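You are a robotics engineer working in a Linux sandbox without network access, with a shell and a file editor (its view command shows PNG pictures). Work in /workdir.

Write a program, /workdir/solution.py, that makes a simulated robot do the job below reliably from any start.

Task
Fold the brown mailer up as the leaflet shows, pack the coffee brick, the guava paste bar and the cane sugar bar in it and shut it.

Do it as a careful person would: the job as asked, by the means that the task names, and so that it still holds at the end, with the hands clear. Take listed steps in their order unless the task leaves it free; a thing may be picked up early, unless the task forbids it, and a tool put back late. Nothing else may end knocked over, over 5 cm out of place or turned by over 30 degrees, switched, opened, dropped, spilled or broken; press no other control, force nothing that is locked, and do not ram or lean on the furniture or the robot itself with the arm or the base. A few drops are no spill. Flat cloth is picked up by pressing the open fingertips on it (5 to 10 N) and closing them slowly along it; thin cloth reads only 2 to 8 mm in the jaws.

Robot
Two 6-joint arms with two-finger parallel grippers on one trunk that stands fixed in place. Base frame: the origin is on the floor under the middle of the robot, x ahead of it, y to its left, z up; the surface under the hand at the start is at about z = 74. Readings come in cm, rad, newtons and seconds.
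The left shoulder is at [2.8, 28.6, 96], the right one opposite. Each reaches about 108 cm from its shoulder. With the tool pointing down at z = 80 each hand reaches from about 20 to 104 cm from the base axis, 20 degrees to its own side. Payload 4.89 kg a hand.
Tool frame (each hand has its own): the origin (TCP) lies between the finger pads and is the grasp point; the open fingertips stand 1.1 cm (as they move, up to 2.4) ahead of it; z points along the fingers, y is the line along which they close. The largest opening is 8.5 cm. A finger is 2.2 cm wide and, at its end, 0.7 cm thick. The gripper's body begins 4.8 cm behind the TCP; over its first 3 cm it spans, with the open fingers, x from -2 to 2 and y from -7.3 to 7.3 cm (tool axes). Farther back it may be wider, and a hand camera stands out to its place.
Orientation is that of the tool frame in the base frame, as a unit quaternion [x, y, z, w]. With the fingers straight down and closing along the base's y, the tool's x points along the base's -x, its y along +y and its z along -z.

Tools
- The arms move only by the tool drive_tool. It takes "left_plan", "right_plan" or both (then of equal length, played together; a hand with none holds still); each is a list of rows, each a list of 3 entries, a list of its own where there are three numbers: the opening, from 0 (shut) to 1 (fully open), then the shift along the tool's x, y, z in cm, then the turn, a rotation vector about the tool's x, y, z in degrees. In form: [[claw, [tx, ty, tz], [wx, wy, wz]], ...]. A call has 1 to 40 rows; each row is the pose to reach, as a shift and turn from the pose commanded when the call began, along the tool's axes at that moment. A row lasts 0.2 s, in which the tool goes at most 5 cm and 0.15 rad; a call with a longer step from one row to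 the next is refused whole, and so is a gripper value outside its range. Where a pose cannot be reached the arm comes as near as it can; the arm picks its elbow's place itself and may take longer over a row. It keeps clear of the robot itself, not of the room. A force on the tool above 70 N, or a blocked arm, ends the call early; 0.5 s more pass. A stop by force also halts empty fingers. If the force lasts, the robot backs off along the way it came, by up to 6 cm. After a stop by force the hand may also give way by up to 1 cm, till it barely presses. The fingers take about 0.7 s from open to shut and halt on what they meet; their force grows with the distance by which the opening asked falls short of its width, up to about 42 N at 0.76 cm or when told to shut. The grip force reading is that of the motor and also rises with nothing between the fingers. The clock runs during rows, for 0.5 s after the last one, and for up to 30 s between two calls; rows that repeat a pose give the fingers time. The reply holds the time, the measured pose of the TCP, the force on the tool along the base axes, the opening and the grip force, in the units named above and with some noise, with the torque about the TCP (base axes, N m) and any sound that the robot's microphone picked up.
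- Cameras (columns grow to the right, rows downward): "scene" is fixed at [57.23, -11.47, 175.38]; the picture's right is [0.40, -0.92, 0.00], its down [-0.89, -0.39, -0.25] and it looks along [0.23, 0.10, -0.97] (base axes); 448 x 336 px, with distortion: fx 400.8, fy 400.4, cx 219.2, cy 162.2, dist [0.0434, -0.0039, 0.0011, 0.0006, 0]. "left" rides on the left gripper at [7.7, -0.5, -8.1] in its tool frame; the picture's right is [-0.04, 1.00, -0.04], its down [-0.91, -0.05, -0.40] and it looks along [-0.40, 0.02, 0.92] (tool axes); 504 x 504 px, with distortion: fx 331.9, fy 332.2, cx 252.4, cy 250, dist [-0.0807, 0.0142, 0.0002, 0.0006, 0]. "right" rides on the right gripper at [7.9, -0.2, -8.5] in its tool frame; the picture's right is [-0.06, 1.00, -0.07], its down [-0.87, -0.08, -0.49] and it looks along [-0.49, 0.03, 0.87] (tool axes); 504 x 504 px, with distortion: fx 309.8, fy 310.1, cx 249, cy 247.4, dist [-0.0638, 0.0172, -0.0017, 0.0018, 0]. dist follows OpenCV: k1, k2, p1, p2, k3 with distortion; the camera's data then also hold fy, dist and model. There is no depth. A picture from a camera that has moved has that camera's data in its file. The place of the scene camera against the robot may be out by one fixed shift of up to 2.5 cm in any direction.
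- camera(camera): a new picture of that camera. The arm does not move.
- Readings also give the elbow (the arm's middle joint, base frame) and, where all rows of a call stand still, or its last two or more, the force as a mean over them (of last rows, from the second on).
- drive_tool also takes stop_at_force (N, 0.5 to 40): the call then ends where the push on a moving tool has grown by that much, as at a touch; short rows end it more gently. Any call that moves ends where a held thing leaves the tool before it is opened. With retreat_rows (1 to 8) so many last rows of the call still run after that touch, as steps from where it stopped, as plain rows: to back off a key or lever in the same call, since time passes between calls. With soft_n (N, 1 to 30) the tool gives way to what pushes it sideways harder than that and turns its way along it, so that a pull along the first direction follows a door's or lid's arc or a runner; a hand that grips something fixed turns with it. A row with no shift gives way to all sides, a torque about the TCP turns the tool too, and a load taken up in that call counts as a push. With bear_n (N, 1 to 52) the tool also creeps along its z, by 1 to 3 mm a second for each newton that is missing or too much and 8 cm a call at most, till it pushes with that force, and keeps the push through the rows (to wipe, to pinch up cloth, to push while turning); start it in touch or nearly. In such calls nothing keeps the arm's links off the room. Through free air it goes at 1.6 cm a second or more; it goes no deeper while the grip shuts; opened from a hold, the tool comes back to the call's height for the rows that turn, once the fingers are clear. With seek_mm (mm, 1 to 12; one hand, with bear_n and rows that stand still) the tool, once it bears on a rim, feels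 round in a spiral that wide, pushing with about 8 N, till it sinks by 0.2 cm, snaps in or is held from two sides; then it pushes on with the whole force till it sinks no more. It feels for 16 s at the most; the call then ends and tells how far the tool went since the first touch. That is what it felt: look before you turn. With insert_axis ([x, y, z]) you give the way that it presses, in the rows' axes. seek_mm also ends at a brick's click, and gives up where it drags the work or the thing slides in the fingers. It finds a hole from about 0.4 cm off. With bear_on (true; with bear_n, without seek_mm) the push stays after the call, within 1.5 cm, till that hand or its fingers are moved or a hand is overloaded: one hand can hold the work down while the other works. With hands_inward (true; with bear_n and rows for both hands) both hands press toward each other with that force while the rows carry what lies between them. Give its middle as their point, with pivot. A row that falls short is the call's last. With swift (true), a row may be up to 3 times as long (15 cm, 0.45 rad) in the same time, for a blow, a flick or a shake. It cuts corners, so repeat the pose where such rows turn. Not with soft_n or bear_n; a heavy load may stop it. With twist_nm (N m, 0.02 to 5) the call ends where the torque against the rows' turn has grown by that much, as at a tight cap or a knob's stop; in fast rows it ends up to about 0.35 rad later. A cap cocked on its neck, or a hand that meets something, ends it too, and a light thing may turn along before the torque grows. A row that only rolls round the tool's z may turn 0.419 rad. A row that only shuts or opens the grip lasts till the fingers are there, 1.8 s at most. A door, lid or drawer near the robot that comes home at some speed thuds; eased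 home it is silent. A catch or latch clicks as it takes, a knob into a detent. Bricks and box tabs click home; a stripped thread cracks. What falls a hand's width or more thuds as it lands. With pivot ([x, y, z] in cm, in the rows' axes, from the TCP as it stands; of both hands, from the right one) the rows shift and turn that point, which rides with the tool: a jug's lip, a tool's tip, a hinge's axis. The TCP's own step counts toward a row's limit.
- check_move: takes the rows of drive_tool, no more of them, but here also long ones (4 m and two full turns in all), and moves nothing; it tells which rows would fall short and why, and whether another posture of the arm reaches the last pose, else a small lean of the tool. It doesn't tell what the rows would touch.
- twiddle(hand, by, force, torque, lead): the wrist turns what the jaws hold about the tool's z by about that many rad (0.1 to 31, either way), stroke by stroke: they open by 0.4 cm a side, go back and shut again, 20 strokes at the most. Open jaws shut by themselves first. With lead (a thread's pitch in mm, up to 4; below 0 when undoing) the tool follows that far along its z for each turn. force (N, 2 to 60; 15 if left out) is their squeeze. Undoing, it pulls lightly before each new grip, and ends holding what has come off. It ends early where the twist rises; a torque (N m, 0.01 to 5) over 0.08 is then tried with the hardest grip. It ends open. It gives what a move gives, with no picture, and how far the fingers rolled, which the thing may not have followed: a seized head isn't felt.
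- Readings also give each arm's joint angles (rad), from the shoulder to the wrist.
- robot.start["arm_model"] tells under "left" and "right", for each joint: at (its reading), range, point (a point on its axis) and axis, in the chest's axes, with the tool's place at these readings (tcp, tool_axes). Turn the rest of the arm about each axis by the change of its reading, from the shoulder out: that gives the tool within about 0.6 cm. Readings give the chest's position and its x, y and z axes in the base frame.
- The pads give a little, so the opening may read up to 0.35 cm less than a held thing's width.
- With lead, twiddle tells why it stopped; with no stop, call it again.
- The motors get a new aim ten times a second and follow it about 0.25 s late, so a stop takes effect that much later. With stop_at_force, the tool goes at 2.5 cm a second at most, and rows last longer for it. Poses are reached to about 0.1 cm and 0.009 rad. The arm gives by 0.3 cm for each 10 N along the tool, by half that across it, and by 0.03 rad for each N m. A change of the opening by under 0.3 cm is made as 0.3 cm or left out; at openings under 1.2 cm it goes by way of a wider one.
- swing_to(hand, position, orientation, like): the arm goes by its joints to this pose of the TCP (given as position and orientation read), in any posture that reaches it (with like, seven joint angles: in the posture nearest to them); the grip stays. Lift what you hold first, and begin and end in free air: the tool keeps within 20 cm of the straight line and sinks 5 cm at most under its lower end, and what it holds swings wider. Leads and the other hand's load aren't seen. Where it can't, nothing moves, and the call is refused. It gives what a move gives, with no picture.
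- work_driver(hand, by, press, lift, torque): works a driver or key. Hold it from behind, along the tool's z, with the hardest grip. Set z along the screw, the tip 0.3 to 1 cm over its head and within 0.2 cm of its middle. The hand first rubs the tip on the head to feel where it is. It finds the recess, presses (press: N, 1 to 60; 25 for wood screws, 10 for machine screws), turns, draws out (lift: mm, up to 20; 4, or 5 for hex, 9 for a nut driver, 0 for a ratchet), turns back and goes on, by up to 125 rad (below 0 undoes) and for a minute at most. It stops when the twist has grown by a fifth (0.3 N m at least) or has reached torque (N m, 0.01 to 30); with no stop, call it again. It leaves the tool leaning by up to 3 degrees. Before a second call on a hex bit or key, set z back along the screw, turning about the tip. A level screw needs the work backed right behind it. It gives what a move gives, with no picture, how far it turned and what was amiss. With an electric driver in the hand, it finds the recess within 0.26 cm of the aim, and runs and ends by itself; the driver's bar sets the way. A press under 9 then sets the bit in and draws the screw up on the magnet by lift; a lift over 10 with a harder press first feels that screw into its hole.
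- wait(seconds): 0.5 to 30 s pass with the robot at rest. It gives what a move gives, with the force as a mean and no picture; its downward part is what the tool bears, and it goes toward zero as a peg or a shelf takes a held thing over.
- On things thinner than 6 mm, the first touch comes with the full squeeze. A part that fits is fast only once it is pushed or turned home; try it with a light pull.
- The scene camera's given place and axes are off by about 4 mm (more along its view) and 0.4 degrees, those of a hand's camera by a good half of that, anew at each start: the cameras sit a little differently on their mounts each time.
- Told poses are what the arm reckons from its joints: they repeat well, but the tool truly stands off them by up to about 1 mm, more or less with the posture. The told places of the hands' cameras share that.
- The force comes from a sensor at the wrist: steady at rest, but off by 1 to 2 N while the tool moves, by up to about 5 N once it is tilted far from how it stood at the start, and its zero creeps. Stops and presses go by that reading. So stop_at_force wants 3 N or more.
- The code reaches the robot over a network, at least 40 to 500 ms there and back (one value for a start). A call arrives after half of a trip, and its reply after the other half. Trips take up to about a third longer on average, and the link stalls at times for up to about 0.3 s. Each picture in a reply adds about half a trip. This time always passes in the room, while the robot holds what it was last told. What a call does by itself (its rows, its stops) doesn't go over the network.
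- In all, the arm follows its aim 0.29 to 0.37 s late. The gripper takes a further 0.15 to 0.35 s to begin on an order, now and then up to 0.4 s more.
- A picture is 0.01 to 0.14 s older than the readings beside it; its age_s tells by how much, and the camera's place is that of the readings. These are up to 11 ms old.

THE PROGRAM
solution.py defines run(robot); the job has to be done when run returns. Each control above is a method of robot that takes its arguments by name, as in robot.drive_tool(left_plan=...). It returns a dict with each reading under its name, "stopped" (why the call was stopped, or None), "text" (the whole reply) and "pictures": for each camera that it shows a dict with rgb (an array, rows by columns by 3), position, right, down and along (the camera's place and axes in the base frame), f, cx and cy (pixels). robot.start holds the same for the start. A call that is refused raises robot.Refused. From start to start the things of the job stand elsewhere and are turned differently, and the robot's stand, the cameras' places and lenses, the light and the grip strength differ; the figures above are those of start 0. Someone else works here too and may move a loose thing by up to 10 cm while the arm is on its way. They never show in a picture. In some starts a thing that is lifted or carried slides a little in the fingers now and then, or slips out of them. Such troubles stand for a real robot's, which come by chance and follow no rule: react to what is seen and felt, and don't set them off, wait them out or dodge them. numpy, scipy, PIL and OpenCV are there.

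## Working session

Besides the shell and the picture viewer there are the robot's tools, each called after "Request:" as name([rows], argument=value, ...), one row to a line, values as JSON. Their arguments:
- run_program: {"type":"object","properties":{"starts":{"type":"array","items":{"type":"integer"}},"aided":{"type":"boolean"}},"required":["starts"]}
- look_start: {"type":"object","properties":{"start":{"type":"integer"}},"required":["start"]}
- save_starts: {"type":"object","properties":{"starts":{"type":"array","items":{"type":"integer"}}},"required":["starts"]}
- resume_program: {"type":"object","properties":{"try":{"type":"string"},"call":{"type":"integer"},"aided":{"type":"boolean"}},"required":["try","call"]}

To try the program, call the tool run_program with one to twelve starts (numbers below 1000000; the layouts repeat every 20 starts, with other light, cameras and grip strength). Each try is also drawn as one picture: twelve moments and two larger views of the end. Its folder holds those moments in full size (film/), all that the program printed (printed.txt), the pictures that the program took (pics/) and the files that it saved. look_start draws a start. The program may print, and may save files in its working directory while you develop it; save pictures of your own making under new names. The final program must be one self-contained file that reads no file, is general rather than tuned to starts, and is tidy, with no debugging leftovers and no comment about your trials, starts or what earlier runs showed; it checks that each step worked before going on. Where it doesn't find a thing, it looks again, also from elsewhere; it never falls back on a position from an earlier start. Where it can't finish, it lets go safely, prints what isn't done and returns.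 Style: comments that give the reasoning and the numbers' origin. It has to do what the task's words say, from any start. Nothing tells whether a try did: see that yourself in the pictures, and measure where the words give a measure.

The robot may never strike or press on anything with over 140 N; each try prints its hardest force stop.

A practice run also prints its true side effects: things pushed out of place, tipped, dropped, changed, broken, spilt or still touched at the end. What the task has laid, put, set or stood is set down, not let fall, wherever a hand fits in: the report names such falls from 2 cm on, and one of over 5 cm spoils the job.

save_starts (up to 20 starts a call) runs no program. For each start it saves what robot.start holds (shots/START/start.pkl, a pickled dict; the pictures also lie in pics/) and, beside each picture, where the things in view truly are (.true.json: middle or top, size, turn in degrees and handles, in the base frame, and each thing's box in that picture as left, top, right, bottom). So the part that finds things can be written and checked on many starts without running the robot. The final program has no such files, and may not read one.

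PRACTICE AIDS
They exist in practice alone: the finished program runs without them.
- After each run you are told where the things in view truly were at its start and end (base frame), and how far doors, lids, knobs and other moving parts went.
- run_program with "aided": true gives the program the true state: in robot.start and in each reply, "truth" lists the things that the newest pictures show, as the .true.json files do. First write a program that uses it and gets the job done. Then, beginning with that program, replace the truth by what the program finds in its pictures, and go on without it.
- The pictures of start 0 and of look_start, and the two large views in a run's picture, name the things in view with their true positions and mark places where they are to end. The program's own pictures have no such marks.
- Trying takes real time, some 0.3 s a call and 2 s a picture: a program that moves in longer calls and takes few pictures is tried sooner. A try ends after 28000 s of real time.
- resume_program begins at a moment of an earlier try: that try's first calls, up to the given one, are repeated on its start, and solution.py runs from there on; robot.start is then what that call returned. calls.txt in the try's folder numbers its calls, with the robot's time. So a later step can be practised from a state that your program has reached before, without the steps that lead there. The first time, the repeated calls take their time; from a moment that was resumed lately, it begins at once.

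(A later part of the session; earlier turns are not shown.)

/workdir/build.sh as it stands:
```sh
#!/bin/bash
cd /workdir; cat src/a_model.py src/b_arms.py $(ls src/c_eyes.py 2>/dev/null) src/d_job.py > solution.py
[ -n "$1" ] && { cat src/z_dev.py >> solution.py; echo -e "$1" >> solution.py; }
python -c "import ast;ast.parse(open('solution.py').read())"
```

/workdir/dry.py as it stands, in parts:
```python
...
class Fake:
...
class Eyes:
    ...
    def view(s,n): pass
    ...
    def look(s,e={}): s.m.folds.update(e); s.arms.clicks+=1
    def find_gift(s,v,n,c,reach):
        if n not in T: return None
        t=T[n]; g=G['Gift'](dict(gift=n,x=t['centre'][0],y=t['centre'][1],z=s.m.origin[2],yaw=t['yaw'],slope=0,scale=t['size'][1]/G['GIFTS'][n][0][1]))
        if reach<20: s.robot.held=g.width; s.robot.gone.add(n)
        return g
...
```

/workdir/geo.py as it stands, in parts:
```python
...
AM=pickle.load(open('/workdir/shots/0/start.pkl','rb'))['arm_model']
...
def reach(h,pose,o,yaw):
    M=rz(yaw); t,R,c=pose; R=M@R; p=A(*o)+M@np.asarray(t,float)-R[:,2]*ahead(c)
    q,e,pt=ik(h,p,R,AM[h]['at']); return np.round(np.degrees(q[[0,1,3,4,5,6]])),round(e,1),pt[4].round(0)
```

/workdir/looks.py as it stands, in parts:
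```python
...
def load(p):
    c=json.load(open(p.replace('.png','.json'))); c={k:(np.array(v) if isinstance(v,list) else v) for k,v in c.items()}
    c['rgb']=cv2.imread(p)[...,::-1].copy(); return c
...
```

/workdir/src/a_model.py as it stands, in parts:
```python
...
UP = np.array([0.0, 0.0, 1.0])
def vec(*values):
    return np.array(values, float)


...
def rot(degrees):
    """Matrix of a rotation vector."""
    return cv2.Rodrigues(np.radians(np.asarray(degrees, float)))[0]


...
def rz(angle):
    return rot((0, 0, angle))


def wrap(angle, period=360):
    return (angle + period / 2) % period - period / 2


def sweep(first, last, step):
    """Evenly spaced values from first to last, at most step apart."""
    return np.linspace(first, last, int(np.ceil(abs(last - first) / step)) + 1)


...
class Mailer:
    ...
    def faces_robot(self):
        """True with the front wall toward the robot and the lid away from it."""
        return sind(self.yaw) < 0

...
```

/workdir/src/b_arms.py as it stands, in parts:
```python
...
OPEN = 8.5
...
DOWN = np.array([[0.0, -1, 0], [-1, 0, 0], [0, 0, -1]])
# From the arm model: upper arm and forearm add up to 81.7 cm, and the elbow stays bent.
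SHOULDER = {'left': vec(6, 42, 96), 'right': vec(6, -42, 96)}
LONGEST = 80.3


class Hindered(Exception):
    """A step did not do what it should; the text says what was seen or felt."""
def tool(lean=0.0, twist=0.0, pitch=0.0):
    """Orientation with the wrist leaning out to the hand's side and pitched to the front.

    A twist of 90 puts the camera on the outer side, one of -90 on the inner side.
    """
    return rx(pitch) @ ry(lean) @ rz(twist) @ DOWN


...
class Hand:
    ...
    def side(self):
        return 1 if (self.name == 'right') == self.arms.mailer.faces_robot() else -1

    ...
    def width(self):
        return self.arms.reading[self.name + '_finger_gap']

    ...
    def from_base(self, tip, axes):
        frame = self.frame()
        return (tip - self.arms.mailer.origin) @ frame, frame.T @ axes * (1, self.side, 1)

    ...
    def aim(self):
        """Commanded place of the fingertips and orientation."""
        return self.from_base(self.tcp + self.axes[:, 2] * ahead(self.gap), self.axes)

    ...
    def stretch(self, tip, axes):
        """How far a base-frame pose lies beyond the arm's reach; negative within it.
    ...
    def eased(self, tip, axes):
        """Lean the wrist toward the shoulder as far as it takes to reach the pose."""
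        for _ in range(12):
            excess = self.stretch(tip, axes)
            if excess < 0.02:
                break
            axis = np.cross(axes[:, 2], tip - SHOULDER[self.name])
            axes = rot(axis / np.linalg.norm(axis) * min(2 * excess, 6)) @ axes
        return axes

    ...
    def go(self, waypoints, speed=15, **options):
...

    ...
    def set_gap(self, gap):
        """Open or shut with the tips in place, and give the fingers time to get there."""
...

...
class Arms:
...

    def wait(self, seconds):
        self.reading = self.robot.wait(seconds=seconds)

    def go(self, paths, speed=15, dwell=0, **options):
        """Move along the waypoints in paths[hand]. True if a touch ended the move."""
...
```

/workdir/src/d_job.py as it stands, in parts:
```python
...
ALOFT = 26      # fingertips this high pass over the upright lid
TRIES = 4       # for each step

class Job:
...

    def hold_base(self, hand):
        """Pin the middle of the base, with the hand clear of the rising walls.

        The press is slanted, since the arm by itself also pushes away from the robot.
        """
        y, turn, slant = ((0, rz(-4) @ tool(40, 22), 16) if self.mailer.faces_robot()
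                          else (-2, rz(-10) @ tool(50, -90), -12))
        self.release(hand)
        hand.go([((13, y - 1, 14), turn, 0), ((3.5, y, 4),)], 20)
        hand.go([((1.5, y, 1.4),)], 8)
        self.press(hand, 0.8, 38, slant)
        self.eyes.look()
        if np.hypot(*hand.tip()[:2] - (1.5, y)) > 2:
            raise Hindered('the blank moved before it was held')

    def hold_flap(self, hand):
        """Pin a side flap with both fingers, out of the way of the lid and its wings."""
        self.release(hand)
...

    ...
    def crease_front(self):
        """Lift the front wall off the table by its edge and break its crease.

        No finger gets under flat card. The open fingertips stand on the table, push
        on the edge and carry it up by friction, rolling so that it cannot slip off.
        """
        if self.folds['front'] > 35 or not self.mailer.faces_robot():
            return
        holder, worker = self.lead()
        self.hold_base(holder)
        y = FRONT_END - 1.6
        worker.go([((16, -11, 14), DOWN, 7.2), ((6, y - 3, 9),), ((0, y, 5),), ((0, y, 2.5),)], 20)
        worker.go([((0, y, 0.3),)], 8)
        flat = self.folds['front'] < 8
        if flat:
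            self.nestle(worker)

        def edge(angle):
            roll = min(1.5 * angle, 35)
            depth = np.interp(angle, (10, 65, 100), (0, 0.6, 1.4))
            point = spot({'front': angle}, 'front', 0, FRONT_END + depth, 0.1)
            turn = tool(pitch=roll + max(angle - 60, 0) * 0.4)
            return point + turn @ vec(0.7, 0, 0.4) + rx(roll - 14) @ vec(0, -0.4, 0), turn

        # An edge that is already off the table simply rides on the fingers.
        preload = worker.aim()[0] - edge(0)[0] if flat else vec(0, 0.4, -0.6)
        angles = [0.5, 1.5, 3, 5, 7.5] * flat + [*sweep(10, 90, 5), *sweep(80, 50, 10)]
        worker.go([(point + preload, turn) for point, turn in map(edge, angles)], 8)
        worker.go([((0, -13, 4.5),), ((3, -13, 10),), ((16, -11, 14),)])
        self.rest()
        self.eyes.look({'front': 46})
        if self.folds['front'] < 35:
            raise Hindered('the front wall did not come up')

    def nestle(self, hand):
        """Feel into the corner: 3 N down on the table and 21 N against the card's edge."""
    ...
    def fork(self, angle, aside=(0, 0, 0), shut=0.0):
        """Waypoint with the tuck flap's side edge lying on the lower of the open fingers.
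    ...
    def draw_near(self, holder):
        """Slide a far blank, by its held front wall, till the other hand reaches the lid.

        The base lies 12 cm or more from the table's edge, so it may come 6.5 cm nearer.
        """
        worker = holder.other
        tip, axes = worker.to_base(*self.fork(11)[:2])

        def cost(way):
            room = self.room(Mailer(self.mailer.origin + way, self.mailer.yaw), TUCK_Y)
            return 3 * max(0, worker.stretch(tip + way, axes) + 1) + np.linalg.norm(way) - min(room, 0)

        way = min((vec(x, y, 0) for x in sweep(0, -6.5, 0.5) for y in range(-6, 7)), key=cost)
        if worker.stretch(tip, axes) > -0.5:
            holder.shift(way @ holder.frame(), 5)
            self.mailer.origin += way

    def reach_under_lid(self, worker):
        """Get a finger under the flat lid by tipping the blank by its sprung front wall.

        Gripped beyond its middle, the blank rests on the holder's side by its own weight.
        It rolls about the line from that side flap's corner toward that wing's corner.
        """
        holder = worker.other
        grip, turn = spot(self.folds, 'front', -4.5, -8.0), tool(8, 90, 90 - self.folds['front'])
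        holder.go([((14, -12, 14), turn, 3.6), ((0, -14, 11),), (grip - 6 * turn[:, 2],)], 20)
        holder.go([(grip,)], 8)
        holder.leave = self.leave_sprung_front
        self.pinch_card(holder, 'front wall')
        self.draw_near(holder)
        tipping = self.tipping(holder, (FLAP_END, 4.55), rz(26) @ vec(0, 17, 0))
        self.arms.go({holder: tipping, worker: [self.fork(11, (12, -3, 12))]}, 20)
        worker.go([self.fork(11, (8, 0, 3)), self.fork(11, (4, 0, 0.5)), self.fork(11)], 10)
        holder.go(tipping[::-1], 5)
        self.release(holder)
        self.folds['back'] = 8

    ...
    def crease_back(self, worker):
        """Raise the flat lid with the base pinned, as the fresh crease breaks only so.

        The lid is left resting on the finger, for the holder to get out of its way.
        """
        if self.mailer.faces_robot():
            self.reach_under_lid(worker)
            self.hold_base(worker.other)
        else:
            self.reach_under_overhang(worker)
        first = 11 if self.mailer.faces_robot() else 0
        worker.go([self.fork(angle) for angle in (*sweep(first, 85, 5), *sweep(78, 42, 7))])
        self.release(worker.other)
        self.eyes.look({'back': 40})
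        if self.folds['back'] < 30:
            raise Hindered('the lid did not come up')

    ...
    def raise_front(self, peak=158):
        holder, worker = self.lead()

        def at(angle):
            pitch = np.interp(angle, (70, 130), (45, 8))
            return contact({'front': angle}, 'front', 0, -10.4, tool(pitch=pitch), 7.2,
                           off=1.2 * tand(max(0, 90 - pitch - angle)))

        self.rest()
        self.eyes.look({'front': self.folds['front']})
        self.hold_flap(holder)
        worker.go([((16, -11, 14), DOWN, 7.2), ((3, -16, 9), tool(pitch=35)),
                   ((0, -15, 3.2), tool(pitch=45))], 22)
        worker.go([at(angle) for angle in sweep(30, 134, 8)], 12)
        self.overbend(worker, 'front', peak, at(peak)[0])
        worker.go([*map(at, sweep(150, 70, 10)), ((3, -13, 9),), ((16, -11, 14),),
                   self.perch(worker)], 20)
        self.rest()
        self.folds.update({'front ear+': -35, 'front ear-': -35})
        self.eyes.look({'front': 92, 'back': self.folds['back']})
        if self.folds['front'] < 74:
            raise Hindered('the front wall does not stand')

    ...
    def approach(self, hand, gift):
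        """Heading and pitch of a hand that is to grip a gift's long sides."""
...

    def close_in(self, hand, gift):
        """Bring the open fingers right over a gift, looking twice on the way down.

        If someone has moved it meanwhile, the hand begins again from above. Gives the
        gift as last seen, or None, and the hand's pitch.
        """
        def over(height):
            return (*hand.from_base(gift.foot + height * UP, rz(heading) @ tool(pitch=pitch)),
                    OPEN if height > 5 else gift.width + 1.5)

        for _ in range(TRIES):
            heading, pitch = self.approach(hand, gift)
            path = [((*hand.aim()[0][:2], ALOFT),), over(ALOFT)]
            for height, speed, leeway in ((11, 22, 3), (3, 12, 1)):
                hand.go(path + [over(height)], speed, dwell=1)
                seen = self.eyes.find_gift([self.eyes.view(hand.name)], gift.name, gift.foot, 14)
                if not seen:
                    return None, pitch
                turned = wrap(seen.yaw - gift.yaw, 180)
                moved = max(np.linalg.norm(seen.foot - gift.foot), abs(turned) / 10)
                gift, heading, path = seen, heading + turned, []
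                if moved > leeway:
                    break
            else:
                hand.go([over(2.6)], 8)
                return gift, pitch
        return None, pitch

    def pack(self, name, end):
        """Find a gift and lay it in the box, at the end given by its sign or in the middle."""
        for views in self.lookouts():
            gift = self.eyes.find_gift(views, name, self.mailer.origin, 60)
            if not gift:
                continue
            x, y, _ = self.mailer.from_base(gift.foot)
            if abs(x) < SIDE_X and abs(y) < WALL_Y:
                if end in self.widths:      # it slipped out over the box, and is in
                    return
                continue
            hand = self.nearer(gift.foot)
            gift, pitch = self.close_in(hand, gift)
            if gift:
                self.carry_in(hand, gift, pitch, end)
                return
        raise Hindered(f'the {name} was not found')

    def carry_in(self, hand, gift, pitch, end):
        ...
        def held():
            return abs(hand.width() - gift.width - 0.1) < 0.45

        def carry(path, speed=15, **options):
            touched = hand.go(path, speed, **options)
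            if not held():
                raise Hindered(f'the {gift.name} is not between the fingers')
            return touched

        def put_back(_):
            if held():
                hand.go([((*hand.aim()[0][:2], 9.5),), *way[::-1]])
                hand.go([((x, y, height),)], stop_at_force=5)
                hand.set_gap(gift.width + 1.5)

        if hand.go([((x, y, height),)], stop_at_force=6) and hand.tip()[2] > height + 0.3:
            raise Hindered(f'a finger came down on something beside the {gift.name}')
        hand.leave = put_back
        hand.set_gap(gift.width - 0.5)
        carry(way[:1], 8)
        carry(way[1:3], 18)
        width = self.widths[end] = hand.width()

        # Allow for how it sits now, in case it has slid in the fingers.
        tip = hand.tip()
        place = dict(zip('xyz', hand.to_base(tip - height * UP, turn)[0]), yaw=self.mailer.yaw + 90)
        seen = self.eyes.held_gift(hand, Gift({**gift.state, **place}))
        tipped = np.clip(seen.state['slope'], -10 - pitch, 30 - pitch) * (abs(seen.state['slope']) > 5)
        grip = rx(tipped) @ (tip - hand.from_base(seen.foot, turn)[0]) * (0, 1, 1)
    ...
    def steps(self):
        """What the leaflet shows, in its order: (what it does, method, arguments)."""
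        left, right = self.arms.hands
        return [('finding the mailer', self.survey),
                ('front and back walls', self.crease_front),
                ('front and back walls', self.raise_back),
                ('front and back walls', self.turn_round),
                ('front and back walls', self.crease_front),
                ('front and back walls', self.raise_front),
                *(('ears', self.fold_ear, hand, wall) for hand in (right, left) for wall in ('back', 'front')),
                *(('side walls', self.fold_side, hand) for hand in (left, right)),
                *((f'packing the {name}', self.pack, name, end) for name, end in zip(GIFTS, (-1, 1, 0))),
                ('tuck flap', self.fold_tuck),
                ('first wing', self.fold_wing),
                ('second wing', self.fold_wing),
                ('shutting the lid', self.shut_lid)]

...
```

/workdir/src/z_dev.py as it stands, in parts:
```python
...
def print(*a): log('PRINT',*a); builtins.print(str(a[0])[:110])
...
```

```bash
cd /workdir && cat dry.py dryall.sh geo.py | cut -c1-220; python - <<'E'
import json,glob
for i in range(20):
    f=glob.glob(f'shots/{i}/pics/*scene*.true.json')[0]; d=json.load(open(f)); d=d if isinstance(d,list) else d['things']
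    t=[t for t in d if t['name']=='brown mailer'][0]; print(i,t['centre'][:2],t['yaw'],end=' | ')
E
```

```text
"""offline kinematic dry run: python dry.py [layouts] ; env V=1 for card clearance"""
import os; os.environ['OMP_NUM_THREADS']=os.environ['OPENBLAS_NUM_THREADS']='1'
import sys,os,pickle,numpy as np,cv2
from scipy.spatial.transform import Rotation
from tab import truth
import geo
G={}
exec(''.join(open('src/'+f).read() for f in('a_model.py','b_arms.py','d_job.py')),G)
Q0={h:np.array(geo.AM[h]['at']) for h in geo.HANDS}
def segd(a,b,c,d):
    t=np.linspace(0,1,7)[:,None]; P=a+(b-a)*t; v=d-c; u=np.clip((P-c)@v/(v@v+1e-9),0,1)[:,None]
    return np.linalg.norm(P-c-u*v,axis=1).min()
def caps(h,q,gap):
    p,R,ax,pt=geo.fk(h,q); z=R[:,2]; w=p-24.2*z; u=lambda v:v/np.linalg.norm(v)
    y=R[:,1]*(gap/2+1.2)
    return {'fore':(pt[3],pt[4],4.5),'w1':(pt[4]-2*u(pt[5]-pt[4]),pt[5],4.2),'w2':(pt[5]-2*u(w-pt[5]),w,4.2),'w3':(w-2*z,p-10*z,4.0),
      'cam':(p+R@[7.9,0,-9.5],p+R@[4,0,-12],2.2),'link':(p-4*z-y,p-4*z+y,1.6)}
def span(h,p,R):
    sg=1 if h=='left' else -1; w=p-24.2*R[:,2]-[6,42*sg,96]; a=np.arctan2(w[1],w[0])+sg*np.arcsin(13.4/np.hypot(*w[:2]))
    n=np.array([-np.sin(a),np.cos(a),0]); d=np.cross(R[:,2],n); d/=np.linalg.norm(d); v=w-10*d
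    return np.linalg.norm(v-n*(v@n))
class Fake:
    class Refused(Exception): pass
    def __init__(s,i,z):
        s.start=pickle.load(open(f'shots/{i}/start.pkl','rb')); s.r=dict(s.start); s.z=z; s.t=0; s.calls=0
        s.q={h:np.array(s.r[h+'_joint angles']) for h in geo.HANDS}; s.g={h:8.5 for h in geo.HANDS}; s.stat={}; s.held=.3; s.gone=set()
    def note(s,k,v,x=''):
        if v<s.stat.get(k,(1e9,))[0]: s.stat[k]=(v,x,sys._getframe().f_back.f_locals.get('line'))
    def wait(s,seconds): return s.r
    def drive_tool(s,**kw):
        P={h:kw[h+'_plan'] for h in geo.HANDS if h+'_plan' in kw}; s.calls+=1
        f=sys._getframe()
        while f.f_locals.get('self').__class__.__name__!='Job': f=f.f_back
        line='%s:%d'%(f.f_code.co_name,f.f_lineno-f.f_code.co_firstlineno)
        B={h:(np.array(s.r[h+'_position']),Rotation.from_quat(s.r[h+'_orientation']).as_matrix()) for h in P}; n=len(next(iter(P.values()))); s.t+=n*.2+.9
        for k in range(n):
            for h in P:
                c,t,w=P[h][k]; p=B[h][0]+B[h][1]@t; R=B[h][1]@Rotation.from_rotvec(w,degrees=True).as_matrix()
                s.note('step',5-np.linalg.norm(p-s.r[h+'_position']))
                s.r[h+'_position']=p; s.r[h+'_orientation']=Rotation.from_matrix(R).as_quat(); s.g[h]=c*8.5; s.r[h+'_finger_gap']=max(c*8.5,.9 if 'roll' in line else s.held)
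                d=span(h,p,R); s.note('far',81.7-d,h[0])
                if d>81.3: continue
                q,e,pt=geo.ik(h,p,R,s.q[h]); s.note('dq',25-np.degrees(abs(q-s.q[h]).max()),h); s.q[h]=q if e<8 else s.q[h]
                lo,hi=np.array(geo.AM[h]['range']).T; m=np.degrees(np.minimum(q-lo,hi-q)); m[2]=99
                s.note('reach',-e,h); s.note('joint',m.min(),h[0]+str(m.argmin())); s.note('table',min(pt[4,2],pt[5,2])-s.z-6,h)
                if p[2]-s.z<9 and not line.startswith(('close_in','carry','pack')):
                    W=None
                    for gn,g in s.job.gifts.items():
                        if gn in s.gone or np.linalg.norm(g.foot-p)>20: continue
                        if W is None: W=np.vstack([v for n,v in geo.samples(round(c,1)).items() if n[:2]!='wr'])@R.T+p; W=W[W[:,2]<s.z+3.5]
                        if len(W): L=(W-g.foot)@geo.rz(g.yaw); s.note('gift',np.max([abs(L[:,0])-g.size[0]/2,abs(L[:,1])-g.size[1]/2,L[:,2]-g.size[2]],0).min(),gn[:4])
                if os.environ.get('V'):
                    M=s.job.mailer; F={k.replace('front ','f').replace('back ','b').replace('+','R').replace('-','L'):v for k,v in M.folds.items()}
                    Rm=geo.rz(-M.yaw)@R; x=geo.clear((M.from_base(p)+Rm[:,2]*geo.ahead(c),Rm,c),F,0.4)
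                    if x and (line,h) not in s.seen: s.seen.add((line,h)); print('      ',line,h[0],'%d/%d'%(k+1,n),x[:70])
            C=[caps(h,s.q[h],s.g[h]) for h in geo.HANDS]
            if np.linalg.norm(C[0]['w3'][0]-C[1]['w3'][0])<45:
                for a,A in C[0].items():
                    for b,Bq in C[1].items(): s.note('arms',segd(A[0],A[1],Bq[0],Bq[1])-A[2]-Bq[2],a+'/'+b)
        s.r['text']=''; s.r['stopped']=None; return dict(s.r)
class Gift: pass
class Eyes:
    def __init__(s,robot,arms,mailer): s.m=mailer; s.robot=robot; s.arms=arms; s.card={}
    def find_mailer(s,v):
        if not s.card: t=T['brown mailer']; s.m.origin=np.array(t['centre'])-[0,0,.15]; s.m.yaw=t['yaw']
        return True
    def view(s,n): pass
    def calibrate(s,*v): s.card={1:1}
    def look(s,e={}): s.m.folds.update(e); s.arms.clicks+=1
    def find_gift(s,v,n,c,reach):
        if n not in T: return None
        t=T[n]; g=G['Gift'](dict(gift=n,x=t['centre'][0],y=t['centre'][1],z=s.m.origin[2],yaw=t['yaw'],slope=0,scale=t['size'][1]/G['GIFTS'][n][0][1]))
        if reach<20: s.robot.held=g.width; s.robot.gone.add(n)
        return g
    def held_gift(s,h,g): return g
E=[0,'']; _e=G['Hand'].eased
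def eased(s,t,R):
    Q=_e(s,t,R); a=np.degrees(np.arccos(min(1,Q[:,2]@R[:,2])))
    if a>E[0]:
        f=sys._getframe()
        while f.f_locals.get('self').__class__.__name__!='Job': f=f.f_back
        E[:]=a,'%s %s:%d'%(s.name,f.f_code.co_name,f.f_lineno-f.f_code.co_firstlineno)
    return Q
G['Hand'].eased=eased
G['Eyes']=Eyes; J=G['Job']; J.press=lambda s,h,*a:setattr(h,'leave',s.leave_press); J.nestle=lambda s,h:h.shift([0,.7,-.3])
exec(open('dry_extra.py').read()) if os.path.exists('dry_extra.py') else 0
for i in [int(a) for a in sys.argv[1:]] or range(20):
    T=truth(i)
    for j in(i+20,i+40):
        if os.path.exists(f'shots/{j}'): T={**truth(j),**T}
    r=Fake(i,T['brown mailer']['centre'][2]); job=r.job=J(r); print('==',i,T['brown mailer']['centre'][:2],T['brown mailer']['yaw'])
    for st,*a in job.steps():
        if isinstance(st,str): st,*a=a
        r.stat={}; r.held=.3; r.seen=set(); st(*a)
        lim=dict(far=.5,reach=-.1,joint=7,table=2,arms=2,dq=-10,step=0.05,gift=.3)
        bad=['%s %.1f %s %s'%(k,*v) for k,v in r.stat.items() if v[0]<lim[k]]
        if st.__name__=='turn_round': bad.append(str((job.mailer.origin.round(),job.mailer.yaw)))
        if E[0]>4: bad.append('ease %.0f %s'%tuple(E))
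        E[0]=0
        if bad or os.environ.get('V'): print('  ',st.__name__,*[getattr(x,'name',x) for x in a],'|',' | '.join(bad))
    print('   t %.0f calls %d'%(r.t,r.calls))
#!/bin/bash
cd /workdir; python dry.py 0 1 2 3 4 5 6 7 8 9 > /tmp/a.txt 2>&1 & python dry.py 10 11 12 13 14 15 16 17 18 19 > /tmp/b.txt 2>&1; wait; cat /tmp/a.txt /tmp/b.txt | grep -v "^   t " | cut -c1-170
import numpy as np, cv2, pickle
exec(open('/workdir/lib0.py').read()); exec(open('/workdir/model0.py').read())
from builtins import print
from scipy.spatial import ConvexHull
def parts(claw):
    d=4.27*(1-claw); dz=ahead(claw)-1.1; P={}
    def circ(y,z,r): return [(y+r*np.cos(a),z+r*np.sin(a)) for a in np.arange(8)*np.pi/4]
    th=np.arctan2(3.7,4.4)-np.arctan2(3.7-d,4.4+dz)
    e=(3.06+3.15*np.cos(th)+.41*np.sin(th),-8.35+3.15*np.sin(th)-.41*np.cos(th))
    S={'pad':(1.1,[(y-d,z+dz) for y in(4.27,5.0) for z in(-2.65,1.1)]),
       'fol':(1.35,[(5.0-d,-0.6+dz)]+circ(6.82-d,-4+dz,.55)+circ(5.02-d,-3.35+dz,.55)),
       'spr':(1.95,circ(1.32,-7.75,.6)+circ(5.02-d,-3.35+dz,.6)),
       'cou':(1.2,circ(*e,.7)+circ(6.82-d,-4+dz,.55)),'drv':(1.2,circ(*e,.7)+circ(3.06,-8.35,.7))}
    for s in(1,-1):
        for n,(w,q) in S.items(): P[n+'+-'[s<0]]=np.array([(x,s*y,z) for y,z in q for x in(-w,w)])
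    cyl=lambda r,a,b:np.array([(x,y,z) for x,y in circ(0,0,r) for z in(a,b)])
    P['body']=np.vstack([cyl(3.9,-14.2,-9),[(x,y,-6.5) for x in(-3,3) for y in(-3,3)]])
    P['cam']=np.array([A(7.9,0,-8.3)+ry(-26)@A(x,y,z) for x in(-2.2,2.2) for y in(-2.2,2.2) for z in(-2.6,0)])
    P['brk']=np.array([(x,y,z+k) for x,z in((3,-13.5),(8.5,-11)) for y in(-.8,.8) for k in(-.4,.4)])
    P['wr3']=cyl(4.2,-19,-14.2); P['wr2']=cyl(5,-30,-19)
    return P
_c={}
def samples(claw):
    k=round(claw,2)
    if k not in _c:
        o={}
        for n,v in parts(k).items():
            pts=[]
            for t in ConvexHull(v).simplices:
                a,b,c=v[t]; m=int(max(np.linalg.norm(b-a),np.linalg.norm(c-a),np.linalg.norm(c-b))/(0.35 if n[:3] in('pad','fol') else 0.7))+1
                pts+=[a+(b-a)*i/m+(c-a)*j/m for i in range(m+1) for j in range(m+1-i)]
            pts=np.array(pts); _,i=np.unique(np.round(pts/0.25),axis=0,return_index=True); o[n]=np.vstack([pts[i],v])
        _c[k]=o
    return _c[k]
def place(pose,v):
    t,R,c=pose; return (np.asarray(t,float)-R[:,2]*ahead(c))+v@R.T
def clear(pose,ang,lim=0.6):
    F=frames(ang); out={}
    for gn,v in samples(pose[2]).items():
        W=place(pose,v); out[(gn,'table')]=W[:,2].min()
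        for n,(R,t) in F.items():
            L=(W-t)@R; poly=np.array(PANELS[n][3],float); e=np.roll(poly,-1,0)-poly; nr=np.c_[e[:,1],-e[:,0]]; nr/=np.linalg.norm(nr,axis=1)[:,None]
            d=(L[:,:2]@nr.T-(poly*nr).sum(1)).max(1); h=abs(L[:,2]-.15)-.15
            D=np.hypot(np.maximum(d,0),np.maximum(h,0)).min()
            ins=d<0
            if D<0.2 and ins.any():
                z=L[ins,2]-.15; pen=min(z.max()+.15,.15-z.min())
                if pen>0: D=-min(pen,-d[h<0.2].min() if (h<0.2).any() else pen)
            out[(gn,n)]=D
    return ' '.join('%s/%s:%.2f'%(*k,v) for k,v in sorted(out.items(),key=lambda x:x[1]) if v<lim)
def hands(a,b):
    from scipy.spatial import cKDTree
    best=(99,)
    for n,v in samples(a[2]).items():
        T=cKDTree(place(a,v))
        for m,w in samples(b[2]).items(): best=min(best,(round(float(T.query(place(b,w[::3]))[0].min()),1),n,m))
    return best
def draw(scenes,fn='/workdir/v/a.png',S=9,W=420,H=340):
    rows=[]
    for V in (np.array([[1,0,0],[0,0,-1],[0,1,0.]]),np.array([[0,1,0],[0,0,-1],[-1,0,0.]]),np.array([[1,0,0],[0,-1,0],[0,0,-1.]])):
        row=[]
        for ang,poses in scenes:
            im=np.full((H,W,3),255,np.uint8); O=[]
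            for n,(R,t) in frames(ang).items(): O.append((np.array([R@A(x,y,z)+t for x,y in PANELS[n][3] for z in(0,.3)]),(120,170,210)))
            for k,p in enumerate(poses):
                for n,v in parts(p[2]).items(): O.append((place(p,v),[(200,160,120),(140,200,140)][k]))
            for v,c in sorted(O,key=lambda o:-(o[0]@V[2]).mean()):
                h=cv2.convexHull((v@V[:2].T*S+(W/2,H-20 if V[1,2] else H/2)).astype(np.int32)); o=im.copy(); cv2.fillPoly(o,[h],c); im=cv2.addWeighted(im,.4,o,.6,0); cv2.polylines(im,[h],True,(40,40,40))
            row.append(im)
        rows.append(np.hstack(row))
    cv2.imwrite(fn,np.vstack(rows))
AM=pickle.load(open('/workdir/shots/0/start.pkl','rb'))['arm_model']
def fk(h,q):
    m=AM[h]; R=np.eye(3); t=A(0,0,96); ax=[];pt=[]
    for i in range(7):
        a=np.array(m['axis'][i]); p=np.array(m['point'][i]); ax.append(R@a); pt.append(R@p+t)
        Ri=cv2.Rodrigues(a*(q[i]-m['at'][i]))[0]; t=R@(p-Ri@p)+t; R=R@Ri
    return R@m['tcp']+t,R@np.array(m['tool_axes']).T,np.array(ax),np.array(pt)
def ik(h,p,R,q):
    q=np.array(q,float); lo,hi=np.array(AM[h]['range']).T
    for _ in range(60):
        p0,R0,ax,pt=fk(h,q); e=np.r_[(p-p0)/30,cv2.Rodrigues(R@R0.T)[0].ravel()]
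        if np.linalg.norm(e)<1e-3: break
        J=np.c_[np.cross(ax,p0-pt)/30,ax].T; d=J.T@np.linalg.solve(J@J.T+1e-3*np.eye(6),e)
        q=np.clip(q+d*min(1,.25/abs(d).max()),lo,hi)
    return q,np.linalg.norm(e)*30,pt
def reach(h,pose,o,yaw):
    M=rz(yaw); t,R,c=pose; R=M@R; p=A(*o)+M@np.asarray(t,float)-R[:,2]*ahead(c)
    q,e,pt=ik(h,p,R,AM[h]['at']); return np.round(np.degrees(q[[0,1,3,4,5,6]])),round(e,1),pt[4].round(0)
0 [72.2, 4.4] 93.0 | 1 [70.7, -12.6] 66.0 | 2 [59.9, -13.2] -90.0 | 3 [76.0, 3.3] -107.0 | 4 [54.1, -19.0] -92.0 | 5 [63.3, 1.0] -110.0 | 6 [61.7, -0.2] -78.0 | 7 [69.3, -12.7] 112.0 | 8 [57.6, -8.5] -108.0 | 9 [81.4, 0.7] 93.0 | 10 [67.2, -2.5] -106.0 | 11 [61.2, 0.7] -112.0 | 12 [63.9, -5.4] -62.0 | 13 [69.3, -15.3] -135.0 | 14 [68.0, 2.1] -95.0 | 15 [67.2, 14.1] -109.0 | 16 [70.1, 9.6] -73.0 | 17 [58.0, -13.9] -82.0 | 18 [63.3, 7.0] -72.0 | 19 [75.8, 18.9] -96.0 | 
```

```bash
cd /workdir && cat > dry_extra.py <<'E'
_d=Fake.drive_tool
def dt(s,**kw):
    r=_d(s,**kw); f=sys._getframe()
    while f.f_locals.get('self').__class__.__name__!='Job': f=f.f_back
    return r
_ik=geo.ik; LOG=[]
def ik(h,p,R,q):
    o=_ik(h,p,R,q); f=sys._getframe(1); LOG.append((f.f_locals.get('line'),f.f_locals.get('k'),h,np.degrees(o[0]).round(),o[2].round(1),p.round(1),R)); return o
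geo.ik=ik
import atexit
atexit.register(lambda: pickle.dump(LOG,open('/tmp/ik%s.pkl'%sys.argv[1],'wb')))
E
for i in 17 2 8 4; do python dry.py $i > /tmp/d$i.txt & [ $i = 2 ] && wait; done; wait; cat /tmp/d17.txt /tmp/d2.txt /tmp/d8.txt /tmp/d4.txt; python - <<'E'
import pickle,numpy as np
np.set_printoptions(suppress=True,linewidth=200)
L=pickle.load(open('/tmp/ik17.pkl','rb'))
for l in L:
    if l[0]=='reach_under_lid:8' and l[1] in(14,16,17,18,19,22,25): print(l[1]+1,l[2],l[3],l[4][3:].tolist(),l[5])
import geo; print(np.degrees(geo.AM['right']['range']).round(), geo.AM['right']['point'])
for i in (2,8,4):
    L=pickle.load(open(f'/tmp/ik{i}.pkl','rb')); l=max(L,key=lambda l:l[3][3]); print(i,l[0],l[1],l[2],l[3],l[4][3:].tolist(),l[5])
E
ls runs/042_start217/film
```

```text
== 17 [58.0, -13.9] -82.0
   raise_back | joint 4.0 r3 leave_sprung_front:3
   turn_round | (array([ 58., -14.,  74.]), -82.0)
   raise_front | joint 6.3 r3 raise_front:15
   t 580 calls 198
== 2 [59.9, -13.2] -90.0
   turn_round | (array([ 60., -13.,  75.]), -90.0)
   t 581 calls 198
== 8 [57.6, -8.5] -108.0
   turn_round | (array([58., -8., 75.]), -108.0)
   t 585 calls 198
== 4 [54.1, -19.0] -92.0
   turn_round | (array([ 54., -19.,  74.]), -92.0)
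   t 584 calls 198
15 right [-16.  -3.   0. 154. 183.  68. -98.] [[4.3, -40.8, 138.5], [22.5, -45.9, 104.1], [26.0, -33.7, 104.1], [39.9, -33.8, 101.6]] [ 48.1 -30.7  90.4]
17 right [ -17.    2.    0.  160.  200.   65. -110.] [[7.8, -41.8, 138.5], [19.2, -45.4, 101.1], [23.0, -33.3, 101.2], [37.1, -33.3, 100.2]] [ 46.5 -30.   90.1]
18 right [  -9.    7.    0.  160.  208.   70. -103.] [[11.1, -42.1, 138.2], [20.0, -43.6, 100.0], [22.1, -31.0, 100.0], [36.1, -29.9, 99.5]] [ 45.6 -26.6  89.3]
19 right [ -1.  11.   0. 159. 213.  76. -96.] [[14.4, -41.4, 137.7], [21.1, -41.4, 99.0], [21.2, -28.8, 99.0], [35.2, -26.5, 98.7]] [ 44.6 -23.2  88.6]
20 right [  8.  15.   0. 157. 216.  82. -90.] [[17.0, -39.7, 137.0], [22.2, -39.0, 98.1], [20.4, -26.4, 98.1], [34.2, -23.1, 98.0]] [ 43.6 -19.8  87.8]
23 right [ 23.  32.   0. 147. 224.  92. -80.] [[26.6, -32.7, 132.0], [27.1, -32.5, 92.8], [22.2, -20.8, 92.8], [35.4, -15.7, 92.7]] [ 44.8 -12.4  82.6]
[[-170.  170.]
 [ -95.  112.]
 [   0.    0.]
 [   2.  164.]
 [ -66.  273.]
 [-170.  170.]
 [-175.  175.]] [[6.0, -42.0, 0.0], [6.46, -28.21, 0.0], [6.46, -28.21, 0.0], [17.49, -41.68, 40.92], [55.96, -42.97, 33.54], [56.39, -30.28, 33.54], [66.39, -30.61, 23.55]]
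2 fold_ear:19 1 right [-22.  23.   0. 134. 133.  45. -32.] [[21.7, -47.5, 135.1], [36.1, -53.3, 99.2], [40.9, -41.6, 99.2], [49.4, -37.3, 88.7]] [ 49.3 -26.4  79.6]
8 fold_ear:18 4 right [-23.  10.   0. 156. 159.  40.  -8.] [[12.9, -44.2, 137.9], [22.0, -48.1, 100.0], [27.0, -36.4, 100.0], [38.5, -33.0, 92.5]] [ 41.9 -22.7  83.4]
4 shut_lid:36 1 right [ -1.  17.   0. 144. 175.  70. -89.] [[18.1, -41.5, 136.7], [31.5, -41.7, 99.9], [31.7, -29.0, 99.9], [43.8, -25.9, 93.3]] [ 47.2 -21.1  80.3]
00_0s.png
01_5s.png
02_17s.png
03_31s.png
04_36s.png
05_54s.png
06_70s.png
07_78s.png
08_89s.png
09_98s.png
10_109s.png
11_116s.png
```

```bash
cd /workdir && rm dry_extra.py; for d in runs/041* runs/042*; do grep -A8 -m1 "reach_under_lid:1[67] .*g0\.[23]" $d/log.txt | sed -E 's/ -?[0-9]+\.[0-9]+ -?[0-9]+\.[0-9]+ -?[0-9]+\.[0-9]+ F/ F/; s/ g[0-9.]+//; s/^ +L? ?[0-9]+ //; s/leave_sprung_front/lsf/; s/reach_under_lid/rul/; s/hold_base/hb/; s/s0.*y-?[0-9]\.[0-9]//' | grep -v "^hb:[89].*F[-0-9 ]*$" | head -6 | tr '\n' '|' | cut -c1-260; echo; done | grep .
```

```text
rul:16 l F2 -2 2 front=51 M -0.1 -0.2 y0 t5|lsf:1 l F0 0 -2 front=47|lsf:3 l F0 -1 -1|raise_back:4 d -0.2 -0.2 0.6 yaw 1.4 tilt 4 back=1|hb:11 l F0 8 37 back=5 lid=3|raise_back:11 r F1 -1 -2 back=39|
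rul:16 r F-3 0 3 front=51 M 0.1 -0.1 y-1 t5|lsf:1 r F-3 -1 0 front=45|lsf:3 r F0 0 2|raise_back:4 d 0.3 -0.1 0.4 yaw -1.5 tilt 4 back=1|hb:11 r F-3 6 38 back=5 lid=3 M 0.1 -0.1 y-1 t0|raise_back:11 l F0 -1 -1 back=40|
rul:16 l F1 4 4 front=51 M -0.1 -0.2 y0 t5|lsf:1 l F1 4 2 front=45|lsf:3 l F1 -2 3|raise_back:4 d -0.3 -0.1 0.6 yaw 1.0 tilt 5 back=1|hb:11 l F-3 1 38 back=6 lid=4|raise_back:11 r F-2 1 4 back=40|
rul:16 l F0 -1 2 front=51 M -0.1 -0.0 y0 t5|lsf:1 l F0 -1 1 front=45|lsf:3 l F-1 -2 1|raise_back:4 d -0.2 -0.1 0.5 yaw 0.7 tilt 5 back=1|hb:11 l F-5 7 40 back=6 lid=4|raise_back:11 r F-1 -1 0 back=40|
rul:16 l F2 0 0 front=49 M 0.1 0.0 y0 t6|lsf:1 l F1 0 -1 front=45|lsf:3 l F1 -1 0|press:3 l F3 7 38 back=7 lid=5|hb:11   front=45 back=7 lid=5|crease_back:11 r F2 0 1 back=41 lid=3|
rul:16 l F0 1 2 front=50 M 0.1 -0.1 y0 t5|lsf:1 l F1 1 1 front=46|lsf:3 l F-1 0 0|hb:8 l F-1 0 0 M -0.1 -0.1 y2 t4|press:3 l F-5 7 38 back=6 lid=4 M -0.2 -0.3 y2 t0|hb:11  moved -0.1 -0.3 2 front=45 back=6 lid=4|
rul:16 l F1 1 3 front=51 M 0.1 -0.1 y-0 t5|lsf:1 l F1 0 0 front=46|lsf:3 l F-1 0 1 M -0.1 -0.1 y2 t5|press:3 l F-4 6 37 back=6 lid=4 M -0.2 -0.2 y2 t0|hb:11  moved -0.3 -0.2 2 front=46 back=6 lid=4|crease_back:11 r F0 1 0 back=40|
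rul:16 l F0 -1 1 front=51 M -0.1 0.1 y0 t5|lsf:1 l F0 -1 0 front=46|lsf:3 l F-1 1 1|press:3 l F-3 7 39 back=6 lid=4 M -0.4 -0.1 y2 t0|hb:11  moved -0.4 -0.2 2 front=46 back=6 lid=4|crease_back:11 r F2 0 -1 back=40|
rul:16 l F-1 -2 0 front=50 M -0.1 -0.0 y0 t5|lsf:1 l F-1 -3 -2 front=46|lsf:3 l F0 -2 -3|press:3 l F-3 5 38 back=6 lid=4 M -0.3 -0.0 y2 t0|hb:11  moved -0.3 -0.0 2 front=46 back=6 lid=4|crease_back:11 r F-3 3 -5 back=40|
rul:16 r F0 3 1 front=48 M 0.1 -0.1 y-1 t6|lsf:1 r F-1 3 0 front=45|lsf:3 r F0 2 0|hb:8 r F1 1 1 M 0.3 -0.1 y-2 t4|press:3 r F-6 6 39 back=5 lid=4 M 0.4 -0.1 y-3 t0|hb:11  moved 0.3 -0.1 -2 front=45 back=5 lid=4|
rul:16 l F0 3 4 front=48 tuck=-2 wing-=1 M -0.2 -0.1 y0 t6|lsf:1 l F0 1 1 front=37 M -0.3 -0.2 y0 t8|lsf:3 l F0 1 2 M -0.4 -0.3 y2 t5|press:3 l F0 7 38 M -0.5 -0.5 y2 t0|hb:11  moved -0.5 -0.5 2 front=37|crease_back:11 r F-1 -2 -3|
rul:16 l F1 2 4 front=50 M -0.0 -0.1 y1 t5|lsf:1 l F1 4 0 front=46|lsf:3 l F1 2 0|press:3 l F-4 6 39 back=6 lid=4 M -0.2 -0.3 y2 t0|hb:11  moved -0.1 -0.2 1 front=45 back=6 lid=4|crease_back:11 r F3 -2 -2 back=40|
rul:16 r F2 0 2 front=50 M 0.1 0.1 y-0 t5|lsf:1 r F2 -1 1 front=45|lsf:3 r F0 -1 2|press:3 r F-4 5 39 back=6 lid=4 M 0.4 -0.2 y-1 t0|hb:11  moved 0.3 -0.1 -2 front=45 back=6 lid=4|crease_back:11 l F-1 1 -1 back=40|
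```

```bash
cd /workdir && cat ed.py
python - <<'E'
import re
def sub(f,a,b):
    s=open('src/'+f).read(); assert s.count(a)==1,(s.count(a),a); open('src/'+f,'w').write(s.replace(a,b))
sub('b_arms.py','''# From the arm model: upper arm and forearm add up to 81.7 cm, and the elbow stays bent.
SHOULDER = {'left': vec(6, 42, 96), 'right': vec(6, -42, 96)}
LONGEST = 80.3
''','''# From the arm model: upper arm and forearm add up to 81.7 cm. The elbow stays a little
# bent, and folds by 152 degrees at most, which keeps the wrist off the shoulder.
SHOULDER = {'left': vec(6, 42, 96), 'right': vec(6, -42, 96)}
SHORTEST, LONGEST = 20, 80.3
''')
sub('b_arms.py','''        """Lean the wrist toward the shoulder as far as it takes to reach the pose."""
        for _ in range(12):
            excess = self.stretch(tip, axes)
            if excess < 0.02:
                break
            axis = np.cross(axes[:, 2], tip - SHOULDER[self.name])
            axes = rot(axis / np.linalg.norm(axis) * min(2 * excess, 6)) @ axes
''','''        """Lean the wrist toward the shoulder or away from it till the pose is in reach."""
        for _ in range(12):
            excess = self.stretch(tip, axes)
            excess -= np.clip(excess, SHORTEST - LONGEST, 0)
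            if abs(excess) < 0.02:
                break
            axis = np.cross(axes[:, 2], tip - SHOULDER[self.name])
            axes = rot(axis / np.linalg.norm(axis) * np.clip(2 * excess, -6, 6)) @ axes
''')
sub('b_arms.py','''    def wait(self, seconds):
        self.reading = self.robot.wait(seconds=seconds)

''','')
sub('d_job.py','''        preload = worker.aim()[0] - edge(0)[0] if flat else vec(0, 0.4, -0.6)
        angles = [0.5, 1.5, 3, 5, 7.5] * flat + [*sweep(10, 90, 5), *sweep(80, 50, 10)]
''','''        preload, angles = vec(0, 0.4, -0.6), [*sweep(10, 90, 5), *sweep(80, 50, 10)]
        if self.folds['front'] < 8:
            self.nestle(worker)
            preload, angles = worker.aim()[0] - edge(0)[0], [0.5, 1.5, 3, 5, 7.5, *angles]
''')
sub('d_job.py','''        flat = self.folds['front'] < 8
        if flat:
            self.nestle(worker)
''','')
sub('d_job.py','''        if self.folds['front'] > 35 or not self.mailer.faces_robot():
''','''        if self.folds['front'] > 35:
''')
sub('d_job.py','''        worker.go([self.fork(11, (8, 0, 3)), self.fork(11, (4, 0, 0.5)), self.fork(11)], 10)
''','''        # The finger goes in 0.9 cm too deep, since the loose blank will creep down it.
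        worker.go([self.fork(11, aside) for aside in ((8, 0, 3), (4, 0, 0.5), (-0.7, 0, -0.55))], 10)
''')
sub('d_job.py','''            self.reach_under_lid(worker)
''','''            self.crease_front()
            self.reach_under_lid(worker)
''')
sub('d_job.py','''        self.eyes.look({'front': self.folds['front']})
        self.hold_flap(holder)
''','''        self.eyes.look({'front': self.folds['front']})
        self.crease_front()
        self.hold_flap(holder)
''')
sub('d_job.py','''                ('front and back walls', self.crease_front),
                ('front and back walls', self.raise_back),
                ('front and back walls', self.turn_round),
                ('front and back walls', self.crease_front),
                ('front and back walls', self.raise_front),
''','''                ('back wall', self.raise_back),
                ('front wall', self.turn_round),
                ('front wall', self.raise_front),
''')
sub('d_job.py','TRIES = 4 ','TRIES = 5 ')
s=open('src/d_job.py').read()
a=s.index('    def close_in('); b=s.index('    def pack(')
s=s[:a]+'''    def close_in(self, hand, gift):
        """Bring the open fingers right over a gift, looking twice on the way down.

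        The first look measures it. The second, too near to show it whole, tells whether
        someone has moved it meanwhile; then the hand begins again from above. Gives the
        gift, or None if it has gone, and the hand's pitch.
        """
        def over(height):
            return (*hand.from_base(gift.foot + height * UP, rz(heading) @ tool(pitch=pitch)),
                    OPEN if height > 5 else gift.width + 1.5)

        for _ in range(TRIES):
            heading, pitch = self.approach(hand, gift)
            path = [((*hand.aim()[0][:2], ALOFT),), over(ALOFT)]
            for height, speed, leeway in ((11, 22, 3), (3, 12, 0.9)):
                hand.go(path + [over(height)], speed, dwell=1)
                aimed = gift
                gift = self.eyes.find_gift([self.eyes.view(hand.name)], gift.name, gift.foot, 14)
                if not gift:
                    return None, pitch
                turned = wrap(gift.yaw - aimed.yaw, 180)
                along, across, _ = (gift.foot - aimed.foot) @ aimed.axes
                if max(abs(along), 2 * abs(across), abs(turned) / 10) > leeway:
                    break
                heading, path = heading + turned, []
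            else:
                return aimed, pitch
        return None, pitch

'''+s[b:]
open('src/d_job.py','w').write(s)
sub('d_job.py','''            return abs(hand.width() - gift.width - 0.1) < 0.45
''','''            # Rounded edges make a gift look 0 to 0.3 cm narrower than the fingers find it.
            return abs(hand.width() - gift.width - 0.15) < 0.4
''')
sub('d_job.py','''        def carry(path, speed=15, **options):
            touched = hand.go(path, speed, **options)
            if not held():
                raise Hindered(f'the {gift.name} is not between the fingers')
            return touched
''','''        def check():
            if not held():
                raise Hindered(f'the {gift.name} is not between the fingers')

        def carry(path, speed=15, **options):
            touched = hand.go(path, speed, **options)
            check()
            return touched
''')
sub('d_job.py','''        hand.set_gap(gift.width - 0.5)
''','''        hand.set_gap(gift.width - 0.5)
        check()
''')
E
./dryall.sh
```

```text
"""from ed import *: put(file, text) replaces methods/functions of the same name (or inserts after `after`), drop(file, names), sub(file, old, new)"""
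import re,ast
def _span(src,name,cls=None):
    for n in ast.walk(ast.parse(src)):
        if isinstance(n,(ast.Module,ast.ClassDef)) and (cls is None or getattr(n,'name',None)==cls):
            for m in n.body:
                if isinstance(m,(ast.FunctionDef,ast.ClassDef)) and m.name==name: return min([m.lineno]+[d.lineno for d in m.decorator_list])-1,m.end_lineno
def put(f,text,after=None,cls=None):
    f='/workdir/src/'+f; text=text.strip('\n'); ind=re.match(' *',text).group()
    for block in re.split(r'\n+(?=%s(?:def|class) )'%ind,text):
        src=open(f).read(); L=src.split('\n'); name=re.match(r' *(?:def|class) (\w+)',block).group(1); s=_span(src,name,cls)
        if s: L[s[0]:s[1]]=block.split('\n')
        else: e=_span(src,after,cls)[1]; L[e:e]=['']*(1 if ind else 2)+block.split('\n')
        open(f,'w').write('\n'.join(L)); after=name
def drop(f,*names):
    f='/workdir/src/'+f
    for name in names:
        src=open(f).read(); L=src.split('\n'); a,b=_span(src,name)
        while b<len(L)-1 and not L[b].strip(): b+=1
        del L[a:b]; open(f,'w').write('\n'.join(L))
def sub(f,old,new):
    f='/workdir/src/'+f; s=open(f).read(); assert s.count(old)==1,(s.count(old),old); open(f,'w').write(s.replace(old,new))
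== 0 [72.2, 4.4] 93.0
   turn_round | (array([72.,  4., 74.]), -95)
   pack coffee brick -1 | ease 9 right close_in:15
== 1 [70.7, -12.6] 66.0
   turn_round | (array([ 71., -13.,  74.]), -90)
== 2 [59.9, -13.2] -90.0
   turn_round | (array([ 60., -13.,  75.]), -90.0)
== 3 [76.0, 3.3] -107.0
   turn_round | (array([76.,  3., 73.]), -107.0)
== 4 [54.1, -19.0] -92.0
   turn_round | (array([ 54., -19.,  74.]), -92.0)
== 5 [63.3, 1.0] -110.0
   turn_round | (array([63.,  1., 75.]), -110.0)
== 6 [61.7, -0.2] -78.0
   turn_round | (array([62., -0., 73.]), -78.0)
   fold_ear left back | gift 0.3 coff fold_ear:19
== 7 [69.3, -12.7] 112.0
   turn_round | (array([ 69., -13.,  74.]), -90)
== 8 [57.6, -8.5] -108.0
   turn_round | (array([58., -8., 75.]), -108.0)
   fold_ear right front | ease 5 right fold_ear:18
== 9 [81.4, 0.7] 93.0
   turn_round | (array([81.,  1., 74.]), -90) | ease 12 left turn_round:26
   shut_lid | ease 12 left shut_lid:23
== 10 [67.2, -2.5] -106.0
   turn_round | (array([67., -2., 74.]), -106.0)
== 11 [61.2, 0.7] -112.0
   turn_round | (array([61.,  1., 73.]), -112.0)
== 12 [63.9, -5.4] -62.0
   turn_round | (array([64., -5., 74.]), -62.0)
== 13 [69.3, -15.3] -135.0
   survey | ease 15 left survey:8
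   turn_round | (array([ 69., -15.,  75.]), -90) | ease 7 left leave_press:3
== 14 [68.0, 2.1] -95.0
   turn_round | (array([68.,  2., 73.]), -95.0)
== 15 [67.2, 14.1] -109.0
   raise_back | gift 0.0 coff reach_under_lid:16
   turn_round | (array([67., 14., 73.]), -109.0)
   pack coffee brick -1 | ease 9 right close_in:15
== 16 [70.1, 9.6] -73.0
   turn_round | (array([70., 10., 73.]), -73.0)
== 17 [58.0, -13.9] -82.0
   raise_back | ease 12 right leave_sprung_front:3
   turn_round | (array([ 58., -14.,  74.]), -82.0)
   raise_front | ease 10 right raise_front:16
== 18 [63.3, 7.0] -72.0
   turn_round | (array([63.,  7., 75.]), -72.0)
== 19 [75.8, 18.9] -96.0
   turn_round | (array([69., 16., 75.]), -96.0)
   pack coffee brick -1 | ease 8 right close_in:15
   pack cane sugar bar 0 | ease 8 right close_in:15
```

```bash
cd /workdir && python - <<'E'
from ed import *
sub('d_job.py','(3, 12, 0.9)','(3, 12, 1.2)')
sub('d_job.py','self.fork(11, (12, -3, 12))','self.fork(13, (12, -3, 11.5))')
sub('d_job.py','self.fork(11, aside) for aside in ((8, 0, 3), (4, 0, 0.5), (-0.7, 0, -0.55))','self.fork(13, aside) for aside in ((8, 0, 2.6), (4, 0, 0.3), (-0.7, 0, -0.55))')
sub('d_job.py','self.fork(11)[:2]','self.fork(13)[:2]')
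sub('d_job.py','first = 11 if','first = 13 if')
E
python dry.py 15 13 & python dry.py 19 3; wait
cat >> src/z_dev.py <<'E'
# fault injection: FAULT={layout_x: {method: nth}} is applied by wrappers below
E
sed -i '$d' src/z_dev.py; ./build.sh "TRIES=4"
```

```text
== 15 [67.2, 14.1] -109.0
   turn_round | (array([67., 14., 73.]), -109.0)
   pack coffee brick -1 | ease 9 right close_in:15
   t 584 calls 195
== 13 [69.3, -15.3] -135.0
   survey | ease 15 left survey:8
   turn_round | (array([ 69., -15.,  75.]), -90) | ease 7 left leave_press:3
   t 597 calls 202
== 19 [75.8, 18.9] -96.0
   turn_round | (array([69., 16., 75.]), -96.0)
   pack coffee brick -1 | ease 8 right close_in:15
   pack cane sugar bar 0 | ease 8 right close_in:15
   t 585 calls 196
== 3 [76.0, 3.3] -107.0
   turn_round | (array([76.,  3., 73.]), -107.0)
   t 583 calls 195
```

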